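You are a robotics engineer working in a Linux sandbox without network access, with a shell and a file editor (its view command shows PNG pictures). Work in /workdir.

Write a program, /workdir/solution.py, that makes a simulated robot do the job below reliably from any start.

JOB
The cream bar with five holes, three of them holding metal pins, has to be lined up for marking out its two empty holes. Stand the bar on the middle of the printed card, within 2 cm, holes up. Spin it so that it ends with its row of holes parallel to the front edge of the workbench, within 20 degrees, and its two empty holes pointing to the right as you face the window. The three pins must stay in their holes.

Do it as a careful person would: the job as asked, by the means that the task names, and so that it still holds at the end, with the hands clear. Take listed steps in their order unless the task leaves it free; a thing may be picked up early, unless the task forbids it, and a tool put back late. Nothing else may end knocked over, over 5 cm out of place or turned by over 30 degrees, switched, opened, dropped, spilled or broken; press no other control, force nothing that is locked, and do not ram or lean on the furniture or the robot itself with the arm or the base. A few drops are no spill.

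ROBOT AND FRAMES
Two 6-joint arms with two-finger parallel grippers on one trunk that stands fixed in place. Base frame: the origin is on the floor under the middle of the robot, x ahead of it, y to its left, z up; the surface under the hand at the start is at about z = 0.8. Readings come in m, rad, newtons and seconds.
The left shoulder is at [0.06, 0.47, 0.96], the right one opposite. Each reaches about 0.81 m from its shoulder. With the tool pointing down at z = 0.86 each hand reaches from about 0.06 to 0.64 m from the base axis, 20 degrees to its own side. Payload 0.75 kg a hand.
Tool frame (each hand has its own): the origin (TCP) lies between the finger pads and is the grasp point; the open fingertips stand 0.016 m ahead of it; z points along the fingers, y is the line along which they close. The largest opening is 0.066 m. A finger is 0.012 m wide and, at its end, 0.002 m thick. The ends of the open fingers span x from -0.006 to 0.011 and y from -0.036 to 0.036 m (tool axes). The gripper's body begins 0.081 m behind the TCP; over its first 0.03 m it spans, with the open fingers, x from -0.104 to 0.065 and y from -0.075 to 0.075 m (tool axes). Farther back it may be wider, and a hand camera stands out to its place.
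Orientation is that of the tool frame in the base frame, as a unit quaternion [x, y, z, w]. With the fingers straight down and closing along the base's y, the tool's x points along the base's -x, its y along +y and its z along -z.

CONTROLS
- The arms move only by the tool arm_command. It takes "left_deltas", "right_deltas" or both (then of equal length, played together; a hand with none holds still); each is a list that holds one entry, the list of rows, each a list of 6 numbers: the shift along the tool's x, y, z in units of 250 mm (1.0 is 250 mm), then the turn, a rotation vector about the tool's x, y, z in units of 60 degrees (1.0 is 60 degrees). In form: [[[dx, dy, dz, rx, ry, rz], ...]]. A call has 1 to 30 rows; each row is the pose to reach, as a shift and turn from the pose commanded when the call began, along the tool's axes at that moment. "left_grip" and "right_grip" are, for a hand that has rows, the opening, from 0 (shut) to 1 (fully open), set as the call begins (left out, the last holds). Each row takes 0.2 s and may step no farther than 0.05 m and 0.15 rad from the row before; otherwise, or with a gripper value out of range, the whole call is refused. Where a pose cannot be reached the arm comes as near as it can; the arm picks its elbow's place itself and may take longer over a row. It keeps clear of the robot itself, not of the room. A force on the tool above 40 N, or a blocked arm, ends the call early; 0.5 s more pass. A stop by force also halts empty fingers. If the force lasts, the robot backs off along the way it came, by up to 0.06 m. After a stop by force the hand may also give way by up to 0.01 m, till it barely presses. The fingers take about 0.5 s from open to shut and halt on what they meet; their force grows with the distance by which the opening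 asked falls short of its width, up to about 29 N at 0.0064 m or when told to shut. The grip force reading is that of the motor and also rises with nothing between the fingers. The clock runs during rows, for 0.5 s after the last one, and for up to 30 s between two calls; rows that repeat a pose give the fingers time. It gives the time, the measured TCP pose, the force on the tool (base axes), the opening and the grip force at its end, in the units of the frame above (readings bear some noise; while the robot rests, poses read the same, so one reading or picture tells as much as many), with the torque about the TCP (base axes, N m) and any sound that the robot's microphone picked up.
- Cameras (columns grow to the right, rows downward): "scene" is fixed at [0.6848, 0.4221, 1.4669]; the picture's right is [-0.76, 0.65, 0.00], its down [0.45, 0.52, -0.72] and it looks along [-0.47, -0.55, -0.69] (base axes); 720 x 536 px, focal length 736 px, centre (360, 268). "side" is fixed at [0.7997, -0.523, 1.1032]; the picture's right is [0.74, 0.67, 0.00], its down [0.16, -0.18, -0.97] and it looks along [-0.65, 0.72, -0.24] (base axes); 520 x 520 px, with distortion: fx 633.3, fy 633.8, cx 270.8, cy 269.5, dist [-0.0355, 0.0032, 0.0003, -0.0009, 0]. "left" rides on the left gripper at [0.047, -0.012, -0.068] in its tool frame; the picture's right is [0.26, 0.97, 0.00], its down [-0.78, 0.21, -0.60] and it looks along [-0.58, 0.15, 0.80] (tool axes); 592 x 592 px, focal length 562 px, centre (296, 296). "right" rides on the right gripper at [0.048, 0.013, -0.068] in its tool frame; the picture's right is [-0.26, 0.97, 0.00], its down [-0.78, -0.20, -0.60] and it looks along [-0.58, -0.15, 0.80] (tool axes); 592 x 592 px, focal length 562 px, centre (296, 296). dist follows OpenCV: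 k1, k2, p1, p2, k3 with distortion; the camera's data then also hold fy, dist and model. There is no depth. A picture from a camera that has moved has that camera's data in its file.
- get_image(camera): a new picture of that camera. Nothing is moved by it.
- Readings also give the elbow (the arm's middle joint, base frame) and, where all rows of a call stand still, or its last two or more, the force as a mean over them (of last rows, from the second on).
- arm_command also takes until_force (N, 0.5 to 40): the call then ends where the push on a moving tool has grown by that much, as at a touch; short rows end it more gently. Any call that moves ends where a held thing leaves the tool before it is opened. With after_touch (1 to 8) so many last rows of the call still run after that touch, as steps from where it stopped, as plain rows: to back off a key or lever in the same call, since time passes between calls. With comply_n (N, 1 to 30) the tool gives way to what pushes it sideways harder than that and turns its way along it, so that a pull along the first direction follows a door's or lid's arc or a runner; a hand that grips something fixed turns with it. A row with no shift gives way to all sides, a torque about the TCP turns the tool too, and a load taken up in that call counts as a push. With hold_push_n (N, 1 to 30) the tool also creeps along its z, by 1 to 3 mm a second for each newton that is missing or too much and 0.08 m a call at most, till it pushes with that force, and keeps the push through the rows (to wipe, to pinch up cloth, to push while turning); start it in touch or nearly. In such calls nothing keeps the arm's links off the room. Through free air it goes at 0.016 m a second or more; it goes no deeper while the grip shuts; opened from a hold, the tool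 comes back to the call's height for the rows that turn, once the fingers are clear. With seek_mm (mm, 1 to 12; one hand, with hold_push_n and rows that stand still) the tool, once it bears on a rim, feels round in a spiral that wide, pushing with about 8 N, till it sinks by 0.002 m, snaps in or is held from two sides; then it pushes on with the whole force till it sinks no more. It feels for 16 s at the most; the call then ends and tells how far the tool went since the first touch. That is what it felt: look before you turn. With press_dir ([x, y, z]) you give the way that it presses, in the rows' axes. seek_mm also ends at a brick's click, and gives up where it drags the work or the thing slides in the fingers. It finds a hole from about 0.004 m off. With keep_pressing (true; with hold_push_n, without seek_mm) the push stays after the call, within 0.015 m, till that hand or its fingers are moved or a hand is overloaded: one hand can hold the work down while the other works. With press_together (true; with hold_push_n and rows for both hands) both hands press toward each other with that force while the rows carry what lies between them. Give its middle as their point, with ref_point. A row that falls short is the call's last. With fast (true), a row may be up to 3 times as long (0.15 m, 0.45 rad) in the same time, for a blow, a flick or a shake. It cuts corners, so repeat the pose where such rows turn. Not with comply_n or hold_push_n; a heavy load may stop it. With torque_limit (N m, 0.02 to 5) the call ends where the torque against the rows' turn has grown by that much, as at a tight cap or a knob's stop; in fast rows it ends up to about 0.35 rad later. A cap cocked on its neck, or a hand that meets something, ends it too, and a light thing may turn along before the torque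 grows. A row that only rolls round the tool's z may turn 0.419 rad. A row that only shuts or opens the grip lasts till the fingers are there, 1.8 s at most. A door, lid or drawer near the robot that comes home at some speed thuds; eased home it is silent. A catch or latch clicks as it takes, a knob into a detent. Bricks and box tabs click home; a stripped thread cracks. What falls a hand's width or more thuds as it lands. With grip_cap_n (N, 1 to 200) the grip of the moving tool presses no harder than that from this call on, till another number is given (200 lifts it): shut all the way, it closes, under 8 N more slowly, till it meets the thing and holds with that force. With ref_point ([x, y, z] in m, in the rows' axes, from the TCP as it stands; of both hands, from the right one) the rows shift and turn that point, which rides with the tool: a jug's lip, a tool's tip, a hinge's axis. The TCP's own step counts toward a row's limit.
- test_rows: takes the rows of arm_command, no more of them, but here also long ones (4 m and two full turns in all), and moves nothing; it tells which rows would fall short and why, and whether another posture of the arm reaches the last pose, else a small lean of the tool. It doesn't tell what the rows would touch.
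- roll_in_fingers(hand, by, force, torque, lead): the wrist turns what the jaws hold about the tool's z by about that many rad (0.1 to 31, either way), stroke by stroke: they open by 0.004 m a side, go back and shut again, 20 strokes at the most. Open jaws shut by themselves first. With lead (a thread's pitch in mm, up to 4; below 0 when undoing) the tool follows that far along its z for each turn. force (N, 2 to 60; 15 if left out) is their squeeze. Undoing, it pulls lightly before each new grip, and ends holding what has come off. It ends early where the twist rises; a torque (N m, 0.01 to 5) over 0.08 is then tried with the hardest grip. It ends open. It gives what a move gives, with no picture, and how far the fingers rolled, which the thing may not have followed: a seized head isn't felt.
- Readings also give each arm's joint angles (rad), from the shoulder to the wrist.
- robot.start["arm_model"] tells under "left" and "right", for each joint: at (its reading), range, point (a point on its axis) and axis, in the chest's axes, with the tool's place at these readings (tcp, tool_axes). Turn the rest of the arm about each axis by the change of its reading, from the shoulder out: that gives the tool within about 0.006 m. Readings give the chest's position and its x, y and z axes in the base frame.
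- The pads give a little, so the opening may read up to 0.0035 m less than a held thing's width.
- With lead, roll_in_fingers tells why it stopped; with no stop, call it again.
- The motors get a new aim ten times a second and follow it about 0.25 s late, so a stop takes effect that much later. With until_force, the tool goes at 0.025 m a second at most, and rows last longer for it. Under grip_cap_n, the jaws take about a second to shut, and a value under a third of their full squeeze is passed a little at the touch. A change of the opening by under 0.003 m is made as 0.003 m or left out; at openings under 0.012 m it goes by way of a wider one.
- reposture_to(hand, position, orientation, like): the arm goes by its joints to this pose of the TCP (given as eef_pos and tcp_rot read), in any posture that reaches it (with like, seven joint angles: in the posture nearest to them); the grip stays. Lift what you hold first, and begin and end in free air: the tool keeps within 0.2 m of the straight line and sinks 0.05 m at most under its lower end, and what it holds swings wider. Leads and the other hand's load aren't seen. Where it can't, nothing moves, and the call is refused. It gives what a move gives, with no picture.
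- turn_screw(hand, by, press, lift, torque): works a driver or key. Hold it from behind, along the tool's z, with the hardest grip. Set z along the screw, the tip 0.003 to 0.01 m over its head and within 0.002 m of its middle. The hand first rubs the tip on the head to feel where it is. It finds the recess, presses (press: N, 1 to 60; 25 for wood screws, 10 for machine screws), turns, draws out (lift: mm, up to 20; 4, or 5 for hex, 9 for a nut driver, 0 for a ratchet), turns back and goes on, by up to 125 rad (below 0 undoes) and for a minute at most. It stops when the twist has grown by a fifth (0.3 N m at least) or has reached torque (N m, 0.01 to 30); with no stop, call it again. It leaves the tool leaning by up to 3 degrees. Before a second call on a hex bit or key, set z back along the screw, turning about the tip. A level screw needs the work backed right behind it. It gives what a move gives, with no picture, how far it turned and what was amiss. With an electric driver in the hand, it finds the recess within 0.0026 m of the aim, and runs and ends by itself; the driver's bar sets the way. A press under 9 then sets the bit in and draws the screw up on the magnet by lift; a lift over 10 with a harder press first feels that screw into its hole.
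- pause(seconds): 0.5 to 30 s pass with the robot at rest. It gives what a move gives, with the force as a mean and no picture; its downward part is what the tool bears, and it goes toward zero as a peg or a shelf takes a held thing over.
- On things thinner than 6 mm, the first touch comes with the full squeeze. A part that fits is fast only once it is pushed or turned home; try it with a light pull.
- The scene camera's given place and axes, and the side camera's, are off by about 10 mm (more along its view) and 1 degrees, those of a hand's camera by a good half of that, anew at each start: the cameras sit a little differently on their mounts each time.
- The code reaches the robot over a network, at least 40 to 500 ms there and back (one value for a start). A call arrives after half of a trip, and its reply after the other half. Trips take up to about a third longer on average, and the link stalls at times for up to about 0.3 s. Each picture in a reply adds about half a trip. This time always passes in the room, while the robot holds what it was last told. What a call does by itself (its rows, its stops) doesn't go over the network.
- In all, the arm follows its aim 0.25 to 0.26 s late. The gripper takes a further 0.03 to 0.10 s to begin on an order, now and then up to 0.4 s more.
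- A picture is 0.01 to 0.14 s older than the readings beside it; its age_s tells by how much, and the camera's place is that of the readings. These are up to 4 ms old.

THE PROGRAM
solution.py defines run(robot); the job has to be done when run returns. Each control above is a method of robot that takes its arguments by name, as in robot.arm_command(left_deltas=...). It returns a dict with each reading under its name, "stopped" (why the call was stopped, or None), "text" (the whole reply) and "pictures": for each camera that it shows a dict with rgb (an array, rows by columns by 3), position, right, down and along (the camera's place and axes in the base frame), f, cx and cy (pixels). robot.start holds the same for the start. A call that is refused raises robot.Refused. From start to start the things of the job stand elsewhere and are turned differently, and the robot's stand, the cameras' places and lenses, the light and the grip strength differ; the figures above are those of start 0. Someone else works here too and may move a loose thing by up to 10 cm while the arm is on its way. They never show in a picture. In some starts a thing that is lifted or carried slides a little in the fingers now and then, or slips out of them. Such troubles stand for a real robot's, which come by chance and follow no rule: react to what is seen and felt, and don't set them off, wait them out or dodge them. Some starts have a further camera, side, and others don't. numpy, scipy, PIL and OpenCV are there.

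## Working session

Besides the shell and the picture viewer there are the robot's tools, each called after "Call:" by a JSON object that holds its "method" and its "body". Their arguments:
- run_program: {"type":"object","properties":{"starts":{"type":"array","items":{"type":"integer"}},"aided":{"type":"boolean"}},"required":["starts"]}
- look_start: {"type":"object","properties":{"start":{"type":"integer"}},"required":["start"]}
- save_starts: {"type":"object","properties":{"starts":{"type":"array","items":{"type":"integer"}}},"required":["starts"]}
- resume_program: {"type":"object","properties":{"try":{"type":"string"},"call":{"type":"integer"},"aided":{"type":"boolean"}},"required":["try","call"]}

Start 0 reads:
time: 0.0
left_eef_pos: [0.3282, 0.1332, 1.0288]
left_tcp_rot: [0.001, 1.0, 0.005, -0.003]
left_wrist_force: [-0.1, -0.3, 0.2]
left_wrist_torque: [-0.06, -0.01, 0.01]
left_finger_gap: 0.0661
left_finger_force: 0.1
left_joint angles: [0.899, 0.255, 0.0, 1.34, 0.0, 1.56, 0.895]
left_elbow: [0.1429, 0.3662, 1.2349]
right_eef_pos: [0.2776, -0.0844, 1.0675]
right_tcp_rot: [0.0, 1.0, -0.005, -0.002]
right_wrist_force: [-0.3, -0.8, -0.5]
right_wrist_torque: [-0.07, 0.0, -0.01]
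right_finger_gap: 0.0661
right_finger_force: 0.0
right_joint angles: [1.058, 0.309, 0.0, 1.129, 0.0, 1.716, 1.056]
right_elbow: [0.1329, -0.341, 1.2277]
chest position: [0.0, -0.0001, 0.9599]
chest axes: [[1.0, -0.0002, 0.0], [0.0002, 1.0, 0.0], [0.0, 0.0, 1.0]]
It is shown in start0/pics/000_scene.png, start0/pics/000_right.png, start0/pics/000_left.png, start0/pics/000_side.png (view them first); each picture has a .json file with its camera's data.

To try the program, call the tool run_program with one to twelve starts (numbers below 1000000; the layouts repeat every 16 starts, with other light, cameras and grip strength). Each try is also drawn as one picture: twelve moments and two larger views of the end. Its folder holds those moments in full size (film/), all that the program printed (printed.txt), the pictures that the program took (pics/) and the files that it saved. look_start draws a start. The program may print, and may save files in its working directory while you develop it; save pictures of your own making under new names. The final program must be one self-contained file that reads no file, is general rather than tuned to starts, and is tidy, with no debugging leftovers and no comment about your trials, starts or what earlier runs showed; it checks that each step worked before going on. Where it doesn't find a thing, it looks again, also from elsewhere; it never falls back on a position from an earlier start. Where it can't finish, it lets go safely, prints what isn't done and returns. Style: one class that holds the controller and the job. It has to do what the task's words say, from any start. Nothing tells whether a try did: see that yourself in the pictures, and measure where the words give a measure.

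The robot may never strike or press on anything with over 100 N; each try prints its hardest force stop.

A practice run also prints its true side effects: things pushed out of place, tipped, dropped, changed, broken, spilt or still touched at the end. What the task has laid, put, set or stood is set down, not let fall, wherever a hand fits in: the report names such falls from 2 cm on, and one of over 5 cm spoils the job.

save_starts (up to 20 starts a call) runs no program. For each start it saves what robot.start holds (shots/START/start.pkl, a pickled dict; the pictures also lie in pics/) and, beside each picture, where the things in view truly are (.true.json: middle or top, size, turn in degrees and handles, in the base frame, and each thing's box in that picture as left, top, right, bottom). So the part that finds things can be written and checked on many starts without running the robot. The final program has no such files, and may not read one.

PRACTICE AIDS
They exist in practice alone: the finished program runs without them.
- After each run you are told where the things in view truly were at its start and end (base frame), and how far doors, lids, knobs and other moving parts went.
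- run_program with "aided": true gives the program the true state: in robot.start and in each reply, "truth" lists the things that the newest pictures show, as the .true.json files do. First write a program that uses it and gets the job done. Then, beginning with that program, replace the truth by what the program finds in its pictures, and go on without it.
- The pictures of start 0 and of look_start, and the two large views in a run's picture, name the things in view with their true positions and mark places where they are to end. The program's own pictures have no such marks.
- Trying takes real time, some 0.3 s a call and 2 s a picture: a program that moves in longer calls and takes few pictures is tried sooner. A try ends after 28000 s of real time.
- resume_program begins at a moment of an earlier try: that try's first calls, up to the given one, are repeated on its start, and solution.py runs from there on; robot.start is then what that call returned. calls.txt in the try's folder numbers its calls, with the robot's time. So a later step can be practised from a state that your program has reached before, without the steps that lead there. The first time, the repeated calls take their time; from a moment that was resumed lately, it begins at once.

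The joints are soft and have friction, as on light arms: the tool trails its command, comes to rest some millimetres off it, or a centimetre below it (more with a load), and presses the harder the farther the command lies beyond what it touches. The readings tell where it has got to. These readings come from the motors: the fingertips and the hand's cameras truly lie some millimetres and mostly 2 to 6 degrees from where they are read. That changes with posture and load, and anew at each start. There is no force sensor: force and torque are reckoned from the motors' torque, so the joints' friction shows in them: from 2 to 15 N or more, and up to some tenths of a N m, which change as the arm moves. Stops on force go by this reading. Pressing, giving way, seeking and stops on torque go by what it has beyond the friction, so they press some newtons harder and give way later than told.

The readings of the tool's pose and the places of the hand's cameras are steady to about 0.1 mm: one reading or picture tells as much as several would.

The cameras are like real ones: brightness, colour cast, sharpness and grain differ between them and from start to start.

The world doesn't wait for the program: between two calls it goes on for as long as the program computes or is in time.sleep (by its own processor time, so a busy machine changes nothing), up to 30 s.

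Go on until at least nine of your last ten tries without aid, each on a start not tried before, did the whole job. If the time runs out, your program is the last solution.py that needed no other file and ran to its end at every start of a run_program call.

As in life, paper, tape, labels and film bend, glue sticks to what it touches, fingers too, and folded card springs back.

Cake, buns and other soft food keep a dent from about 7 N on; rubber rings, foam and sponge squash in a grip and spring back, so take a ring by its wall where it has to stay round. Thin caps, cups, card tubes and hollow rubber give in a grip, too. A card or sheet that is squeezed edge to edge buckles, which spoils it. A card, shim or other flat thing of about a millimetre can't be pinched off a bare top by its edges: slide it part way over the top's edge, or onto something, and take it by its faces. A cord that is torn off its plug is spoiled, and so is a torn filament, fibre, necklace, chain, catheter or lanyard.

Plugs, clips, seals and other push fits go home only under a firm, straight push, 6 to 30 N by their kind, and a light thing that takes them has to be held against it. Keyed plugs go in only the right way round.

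```bash
cd /workdir; ls -laR . | head -60; cat start0/pics/*.json
```

```text
.:
total 16
drwxr-xr-x  4 agent agent 4096 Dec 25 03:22 .
drwxr-xr-x 22 root  root  4096 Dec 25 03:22 ..
drwxr-xr-x  2 agent agent 4096 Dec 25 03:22 pics
drwxr-xr-x  3 agent agent 4096 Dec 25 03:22 start0

./pics:
total 8
drwxr-xr-x 2 agent agent 4096 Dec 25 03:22 .
drwxr-xr-x 4 agent agent 4096 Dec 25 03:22 ..

./start0:
total 12
drwxr-xr-x 3 agent agent 4096 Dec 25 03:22 .
drwxr-xr-x 4 agent agent 4096 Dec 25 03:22 ..
drwxr-xr-x 2 agent agent 4096 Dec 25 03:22 pics

./start0/pics:
total 1520
drwxr-xr-x 2 agent agent   4096 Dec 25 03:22 .
drwxr-xr-x 3 agent agent   4096 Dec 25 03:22 ..
-rw-r--r-- 1 agent agent    196 Jan  1  1970 000_left.json
-rw-r--r-- 1 agent agent 326719 Jan  1  1970 000_left.png
-rw-r--r-- 1 agent agent    199 Jan  1  1970 000_right.json
-rw-r--r-- 1 agent agent 342766 Jan  1  1970 000_right.png
-rw-r--r-- 1 agent agent    198 Jan  1  1970 000_scene.json
-rw-r--r-- 1 agent agent 512609 Jan  1  1970 000_scene.png
-rw-r--r-- 1 agent agent    275 Jan  1  1970 000_side.json
-rw-r--r-- 1 agent agent 341178 Jan  1  1970 000_side.png
{"position": [0.282, 0.121, 1.0959], "right": [-0.2537, 0.9672, 0.0105], "down": [0.7801, 0.1982, 0.5934], "along": [0.5719, 0.1588, -0.8049], "f": 562.1, "cx": 296.0, "cy": 296.0, "age_s": 0.047}{"position": [0.2302, -0.0708, 1.1351], "right": [0.2557, 0.9666, -0.0135], "down": [0.779, -0.1979, 0.595], "along": [0.5725, -0.1626, -0.8037], "f": 562.1, "cx": 296.0, "cy": 296.0, "age_s": 0.032}{"position": [0.6848, 0.4221, 1.4669], "right": [-0.7558, 0.6548, 0.0], "down": [0.4533, 0.5232, -0.7217], "along": [-0.4725, -0.5455, -0.6923], "f": 736.3, "cx": 360.0, "cy": 268.0, "age_s": 0.024}{"position": [0.7997, -0.523, 1.1032], "right": [0.7411, 0.6714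, 0.0], "down": [0.1622, -0.179, -0.9704], "along": [-0.6515, 0.7192, -0.2415], "f": 633.3, "cx": 270.8, "cy": 269.5, "fy": 633.8, "dist": [-0.0355, 0.0032, 0.0003, -0.0009, 0], "model": "radial", "age_s": 0.019}
```

View /workdir/start0/pics/000_scene.png

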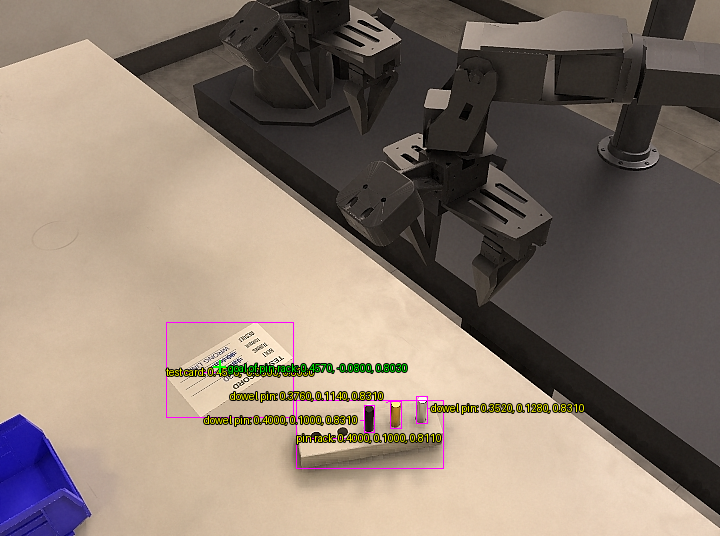

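View /workdir/start0/pics/000_right.png

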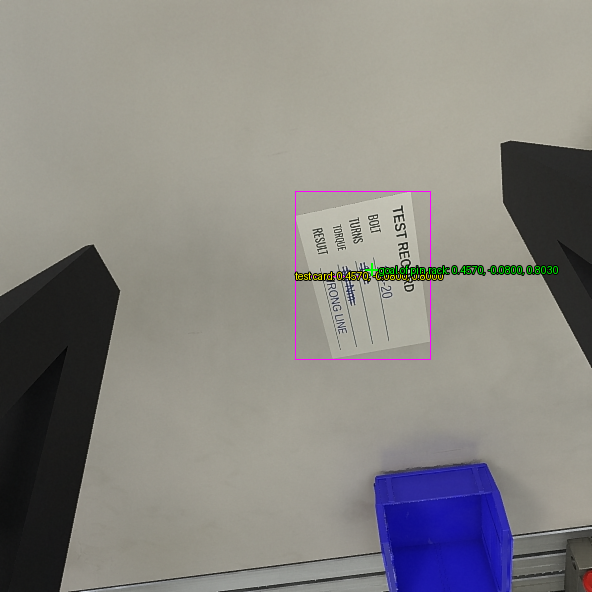

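View /workdir/start0/pics/000_left.png

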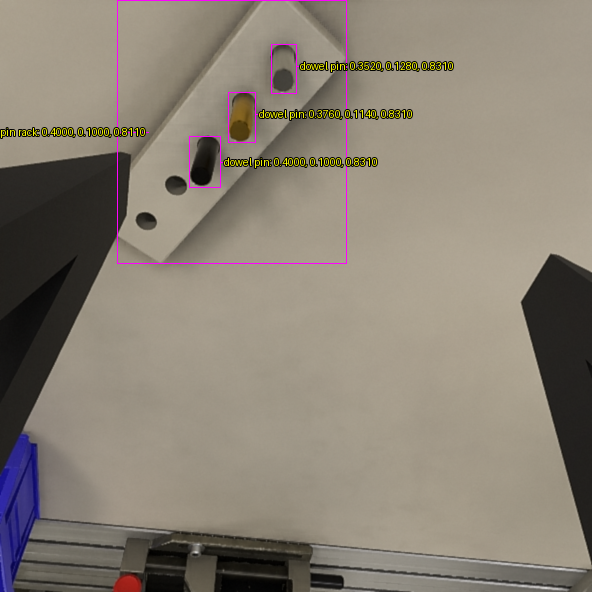

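View /workdir/start0/pics/000_side.png

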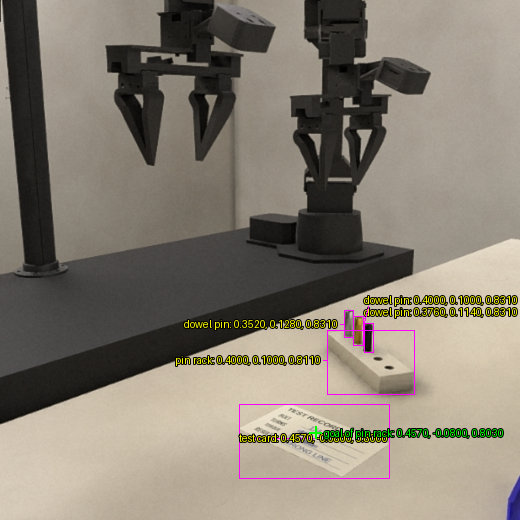

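Call:
{"method": "save_starts", "body": {"starts": [0,1,2,3,4,5,6,7,8,9,10,11,12,13,14,15]}}

```text
shots/0: start.pkl, pics/000_scene.true.json, pics/000_right.true.json, pics/000_left.true.json, pics/000_side.true.json
shots/1: start.pkl, pics/000_scene.true.json, pics/000_right.true.json, pics/000_left.true.json, pics/000_side.true.json
shots/2: start.pkl, pics/000_scene.true.json, pics/000_right.true.json, pics/000_left.true.json, pics/000_side.true.json
shots/3: start.pkl, pics/000_scene.true.json, pics/000_right.true.json, pics/000_left.true.json, pics/000_side.true.json
shots/4: start.pkl, pics/000_scene.true.json, pics/000_right.true.json, pics/000_left.true.json, pics/000_side.true.json
shots/5: start.pkl, pics/000_scene.true.json, pics/000_right.true.json, pics/000_left.true.json, pics/000_side.true.json
shots/6: start.pkl, pics/000_scene.true.json, pics/000_right.true.json, pics/000_left.true.json, pics/000_side.true.json
shots/7: start.pkl, pics/000_scene.true.json, pics/000_right.true.json, pics/000_left.true.json, pics/000_side.true.json
shots/8: start.pkl, pics/000_scene.true.json, pics/000_right.true.json, pics/000_left.true.json, pics/000_side.true.json
shots/9: start.pkl, pics/000_scene.true.json, pics/000_right.true.json, pics/000_left.true.json, pics/000_side.true.json
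shots/10: start.pkl, pics/000_scene.true.json, pics/000_right.true.json, pics/000_left.true.json, pics/000_side.true.json
shots/11: start.pkl, pics/000_scene.true.json, pics/000_right.true.json, pics/000_left.true.json, pics/000_side.true.json
shots/12: start.pkl, pics/000_scene.true.json, pics/000_right.true.json, pics/000_left.true.json, pics/000_side.true.json
shots/13: start.pkl, pics/000_scene.true.json, pics/000_right.true.json, pics/000_left.true.json, pics/000_side.true.json
shots/14: start.pkl, pics/000_scene.true.json, pics/000_right.true.json, pics/000_left.true.json, pics/000_side.true.json
shots/15: start.pkl, pics/000_scene.true.json, pics/000_right.true.json, pics/000_left.true.json, pics/000_side.true.json
```

Call:
{"method": "look_start", "body": {"start": 1}}

```text
time: 0.0
left_eef_pos: [0.3143, 0.163, 1.0861]
left_tcp_rot: [0.001, 1.0, 0.003, -0.004]
left_wrist_force: [0.7, -0.6, 0.4]
left_wrist_torque: [0.03, 0.03, 0.01]
left_finger_gap: 0.0659
left_finger_force: 0.1
left_joint angles: [0.878, 0.147, 0.0, 1.297, 0.002, 1.707, 0.876]
left_elbow: [0.1258, 0.3911, 1.2479]
right_eef_pos: [0.271, -0.1034, 1.0788]
right_tcp_rot: [0.0, 1.0, -0.004, -0.001]
right_wrist_force: [0.7, -0.6, 0.3]
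right_wrist_torque: [0.0, 0.02, -0.01]
right_finger_gap: 0.0659
right_finger_force: 0.1
right_joint angles: [1.049, 0.234, 0.0, 1.201, -0.002, 1.716, 1.049]
right_elbow: [0.124, -0.3589, 1.238]
chest position: [0.0, 0.0002, 0.96]
chest axes: [[1.0, 0.0, 0.0], [0.0, 1.0, 0.0], [0.0, 0.0, 1.0]]
pictures: runs/002_start1/pics/000_scene.png, runs/002_start1/pics/000_right.png, runs/002_start1/pics/000_left.png, runs/002_start1/pics/000_side.png
```

```bash
cd /workdir; for f in shots/0/pics/*.true.json; do echo $f; cat $f; echo; done; python -c "
import pickle
d=pickle.load(open('shots/0/start.pkl','rb'))
for k,v in d.items():
    if k=='pictures':
        for c,p in v.items(): print(c,{a:(b if a!='rgb' else b.shape) for a,b in p.items()})
    else: print(k,repr(v))
"; nproc; free -g; python -c "import cv2,scipy,numpy,sys;print(cv2.__version__,scipy.__version__,numpy.__version__,sys.version)"; pip list 2>/dev/null
```

```text
shots/0/pics/000_left.true.json
{"time_s": 0.0, "things": [{"name": "pin rack", "centre": [0.4, 0.1, 0.811], "size": [0.15, 0.044, 0.022], "yaw": -30.0, "tilt": 0, "foot_top_z": [0.8, 0.822], "box": [117, 0, 346, 263]}, {"name": "test card", "centre": [0.457, -0.08, 0.8], "size": [0.127, 0.076, 0.0], "yaw": 0.0, "tilt": 0, "foot_top_z": [0.8, 0.8]}, {"name": "dowel pin", "centre": [0.352, 0.128, 0.831], "size": [0.01, 0.01, 0.05], "yaw": -30.0, "tilt": 0, "foot_top_z": [0.806, 0.856], "box": [271, 44, 296, 93]}, {"name": "dowel pin", "centre": [0.376, 0.114, 0.831], "size": [0.01, 0.01, 0.05], "yaw": -30.0, "tilt": 0, "foot_top_z": [0.806, 0.856], "box": [228, 92, 255, 142]}, {"name": "dowel pin", "centre": [0.4, 0.1, 0.831], "size": [0.01, 0.01, 0.05], "yaw": -30.0, "tilt": 0, "foot_top_z": [0.806, 0.856], "box": [189, 136, 220, 187]}]}
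shots/0/pics/000_right.true.json
{"time_s": 0.0, "things": [{"name": "pin rack", "centre": [0.4, 0.1, 0.811], "size": [0.15, 0.044, 0.022], "yaw": -30.0, "tilt": 0, "foot_top_z": [0.8, 0.822]}, {"name": "test card", "centre": [0.457, -0.08, 0.8], "size": [0.127, 0.076, 0.0], "yaw": 0.0, "tilt": 0, "foot_top_z": [0.8, 0.8], "box": [295, 191, 430, 359]}, {"name": "dowel pin", "centre": [0.352, 0.128, 0.831], "size": [0.01, 0.01, 0.05], "yaw": -30.0, "tilt": 0, "foot_top_z": [0.806, 0.856]}, {"name": "dowel pin", "centre": [0.376, 0.114, 0.831], "size": [0.01, 0.01, 0.05], "yaw": -30.0, "tilt": 0, "foot_top_z": [0.806, 0.856]}, {"name": "dowel pin", "centre": [0.4, 0.1, 0.831], "size": [0.01, 0.01, 0.05], "yaw": -30.0, "tilt": 0, "foot_top_z": [0.806, 0.856]}]}
shots/0/pics/000_scene.true.json
{"time_s": 0.0, "things": [{"name": "pin rack", "centre": [0.4, 0.1, 0.811], "size": [0.15, 0.044, 0.022], "yaw": -30.0, "tilt": 0, "foot_top_z": [0.8, 0.822], "box": [296, 400, 443, 468]}, {"name": "test card", "centre": [0.457, -0.08, 0.8], "size": [0.127, 0.076, 0.0], "yaw": 0.0, "tilt": 0, "foot_top_z": [0.8, 0.8], "box": [166, 322, 293, 417]}, {"name": "dowel pin", "centre": [0.352, 0.128, 0.831], "size": [0.01, 0.01, 0.05], "yaw": -30.0, "tilt": 0, "foot_top_z": [0.806, 0.856], "box": [416, 396, 427, 423]}, {"name": "dowel pin", "centre": [0.376, 0.114, 0.831], "size": [0.01, 0.01, 0.05], "yaw": -30.0, "tilt": 0, "foot_top_z": [0.806, 0.856], "box": [390, 401, 401, 428]}, {"name": "dowel pin", "centre": [0.4, 0.1, 0.831], "size": [0.01, 0.01, 0.05], "yaw": -30.0, "tilt": 0, "foot_top_z": [0.806, 0.856], "box": [364, 405, 374, 432]}]}
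shots/0/pics/000_side.true.json
{"time_s": 0.0, "things": [{"name": "pin rack", "centre": [0.4, 0.1, 0.811], "size": [0.15, 0.044, 0.022], "yaw": -30.0, "tilt": 0, "foot_top_z": [0.8, 0.822], "box": [327, 330, 414, 394]}, {"name": "test card", "centre": [0.457, -0.08, 0.8], "size": [0.127, 0.076, 0.0], "yaw": 0.0, "tilt": 0, "foot_top_z": [0.8, 0.8], "box": [239, 404, 389, 478]}, {"name": "dowel pin", "centre": [0.352, 0.128, 0.831], "size": [0.01, 0.01, 0.05], "yaw": -30.0, "tilt": 0, "foot_top_z": [0.806, 0.856], "box": [344, 310, 353, 337]}, {"name": "dowel pin", "centre": [0.376, 0.114, 0.831], "size": [0.01, 0.01, 0.05], "yaw": -30.0, "tilt": 0, "foot_top_z": [0.806, 0.856], "box": [353, 316, 363, 345]}, {"name": "dowel pin", "centre": [0.4, 0.1, 0.831], "size": [0.01, 0.01, 0.05], "yaw": -30.0, "tilt": 0, "foot_top_z": [0.806, 0.856], "box": [364, 323, 373, 352]}]}
stopped None
text 'time: 0.0\nleft_eef_pos: [0.3282, 0.1332, 1.0288]\nleft_tcp_rot: [0.001, 1.0, 0.005, -0.003]\nleft_wrist_force: [-0.1, -0.3, 0.2]\nleft_wrist_torque: [-0.06, -0.01, 0.01]\nleft_finger_gap: 0.0661\nleft_finger_force: 0.1\nleft_joint angles: [0.899, 0.255, 0.0, 1.34, 0.0, 1.56, 0.895]\nleft_elbow: [0.1429, 0.3662, 1.2349]\nright_eef_pos: [0.2776, -0.0844, 1.0675]\nright_tcp_rot: [0.0, 1.0, -0.005, -0.002]\nright_wrist_force: [-0.3, -0.8, -0.5]\nright_wrist_torque: [-0.07, 0.0, -0.01]\nright_finger_gap: 0.0661\nright_finger_force: 0.0\nright_joint angles: [1.058, 0.309, 0.0, 1.129, 0.0, 1.716, 1.056]\nright_elbow: [0.1329, -0.341, 1.2277]\nchest position: [0.0, -0.0001, 0.9599]\nchest axes: [[1.0, -0.0002, 0.0], [0.0002, 1.0, 0.0], [0.0, 0.0, 1.0]]'
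time 0.0
left_eef_pos [0.3282, 0.1332, 1.0288]
left_tcp_rot [0.001, 1.0, 0.005, -0.003]
left_wrist_force [-0.1, -0.3, 0.2]
left_wrist_torque [-0.06, -0.01, 0.01]
left_finger_gap 0.0661
left_finger_force 0.1
left_joint angles [0.899, 0.255, 0.0, 1.34, 0.0, 1.56, 0.895]
left_elbow [0.1429, 0.3662, 1.2349]
right_eef_pos [0.2776, -0.0844, 1.0675]
right_tcp_rot [0.0, 1.0, -0.005, -0.002]
right_wrist_force [-0.3, -0.8, -0.5]
right_wrist_torque [-0.07, 0.0, -0.01]
right_finger_gap 0.0661
right_finger_force 0.0
right_joint angles [1.058, 0.309, 0.0, 1.129, 0.0, 1.716, 1.056]
right_elbow [0.1329, -0.341, 1.2277]
chest position [0.0, -0.0001, 0.9599]
chest axes [[1.0, -0.0002, 0.0], [0.0002, 1.0, 0.0], [0.0, 0.0, 1.0]]
scene {'position': array([0.6848, 0.4221, 1.4669]), 'right': array([-0.7558,  0.6548,  0.    ]), 'down': array([ 0.4533,  0.5232, -0.7217]), 'along': array([-0.4725, -0.5455, -0.6923]), 'f': 736.3, 'cx': 360.0, 'cy': 268.0, 'age_s': 0.024, 'rgb': (536, 720, 3)}
right {'position': array([ 0.2302, -0.0708,  1.1351]), 'right': array([ 0.2557,  0.9666, -0.0135]), 'down': array([ 0.779 , -0.1979,  0.595 ]), 'along': array([ 0.5725, -0.1626, -0.8037]), 'f': 562.1, 'cx': 296.0, 'cy': 296.0, 'age_s': 0.032, 'rgb': (592, 592, 3)}
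left {'position': array([0.282 , 0.121 , 1.0959]), 'right': array([-0.2537,  0.9672,  0.0105]), 'down': array([0.7801, 0.1982, 0.5934]), 'along': array([ 0.5719,  0.1588, -0.8049]), 'f': 562.1, 'cx': 296.0, 'cy': 296.0, 'age_s': 0.047, 'rgb': (592, 592, 3)}
side {'position': array([ 0.7997, -0.523 ,  1.1032]), 'right': array([0.7411, 0.6714, 0.    ]), 'down': array([ 0.1622, -0.179 , -0.9704]), 'along': array([-0.6515,  0.7192, -0.2415]), 'f': 633.3, 'cx': 270.8, 'cy': 269.5, 'fy': 633.8, 'dist': array([-0.0355,  0.0032,  0.0003, -0.0009,  0.    ]), 'model': 'radial', 'age_s': 0.019, 'rgb': (520, 520, 3)}
arm_model {'left': {'at': [0.89832, 0.25412, 0.0, 1.33989, -0.00017, 1.56085, 0.89535], 'range': [[-3.05433, 3.05433], [-1.81514, 1.22173], [0.0, 0.0], [0.03491, 3.10669], [-3.05433, 3.05433], [-1.8326, 2.19911], [-3.05433, 3.05433]], 'point': [[0.06, 0.47, -0.048], [0.06, 0.47, 0.0], [0.06, 0.47, 0.0], [0.1429, 0.3659, 0.2754], [0.2675, 0.2095, 0.2708], [0.3297, 0.1313, 0.2684], [0.3289, 0.1324, 0.1637]], 'axis': [[0.0, 0.0, -1.0], [0.7822, 0.623, 0.0], [0.0, 0.0, 0.0], [0.7822, 0.623, 0.0], [-0.6228, 0.782, 0.0232], [0.7822, 0.623, 0.0003], [0.008, -0.0105, 0.9999]], 'slides': [False, False, False, False, False, False, False], 'tcp': [0.3282, 0.1334, 0.0687], 'tool_axes': [[-1.0, 0.0021, 0.0073], [0.0021, 0.9999, 0.0105], [-0.0072, 0.0105, -0.9999]]}, 'right': {'at': [1.05767, 0.3091, 0.0, 1.12958, 0.00035, 1.71601, 1.0561], 'range': [[-3.05433, 3.05433], [-1.81514, 1.22173], [0.0, 0.0], [0.03491, 3.10669], [-3.05433, 3.05433], [-1.8326, 2.19911], [-3.05433, 3.05433]], 'point': [[0.06, -0.47, -0.0481], [0.06, -0.47, 0.0], [0.06, -0.47, 0.0], [0.1327, -0.3411, 0.2677], [0.23, -0.1683, 0.294], [0.2787, -0.082, 0.3072], [0.278, -0.0832, 0.2024]], 'axis': [[0.0, 0.0, 1.0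], [-0.8712, 0.491, 0.0], [0.0, 0.0, 0.0], [-0.8712, 0.491, 0.0], [0.4867, 0.8636, 0.1317], [-0.8712, 0.4909, 0.0004], [-0.0068, -0.0113, -0.9999]], 'slides': [False, False, False, False, False, False, False], 'tcp': [0.2774, -0.0842, 0.1074], 'tool_axes': [[-1.0, -0.0007, 0.006], [-0.0008, 0.9999, -0.0113], [-0.006, -0.0113, -0.9999]]}}
2
               total        used        free      shared  buff/cache   available
Mem:               3           0           3           0           0           3
Swap:              0           0           0
4.12.0 1.16.1 2.3.5 3.13.15 (main, Aug  5 2026, 12:25:43) [GCC 15.3.0]
```

```bash
cd /workdir; mkdir -p tmp; cat > tools_sheet.py <<'E'
import sys,cv2,numpy as np,pickle
def sheet(ims,cols,scale):
    ims=[cv2.resize(i,None,fx=scale,fy=scale,interpolation=cv2.INTER_AREA) for i in ims]
    h=max(i.shape[0] for i in ims);w=max(i.shape[1] for i in ims)
    rows=(len(ims)+cols-1)//cols
    S=np.zeros((rows*h,cols*w,3),np.uint8)
    for k,i in enumerate(ims):
        S[k//cols*h:k//cols*h+i.shape[0],k%cols*w:k%cols*w+i.shape[1]]=i
    return S
if __name__=='__main__':
    for cam in ['scene','side','left','right']:
        ims=[]
        for s in range(16):
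            d=pickle.load(open(f'shots/{s}/start.pkl','rb'))
            im=np.ascontiguousarray(d['pictures'][cam]['rgb'][:,:,::-1])
            cv2.putText(im,str(s),(10,40),0,1.3,(0,0,255),3)
            ims.append(im)
        cv2.imwrite(f'tmp/sheet_{cam}.png',sheet(ims,4,0.65))
E
python tools_sheet.py
```

```text
(no output)
```

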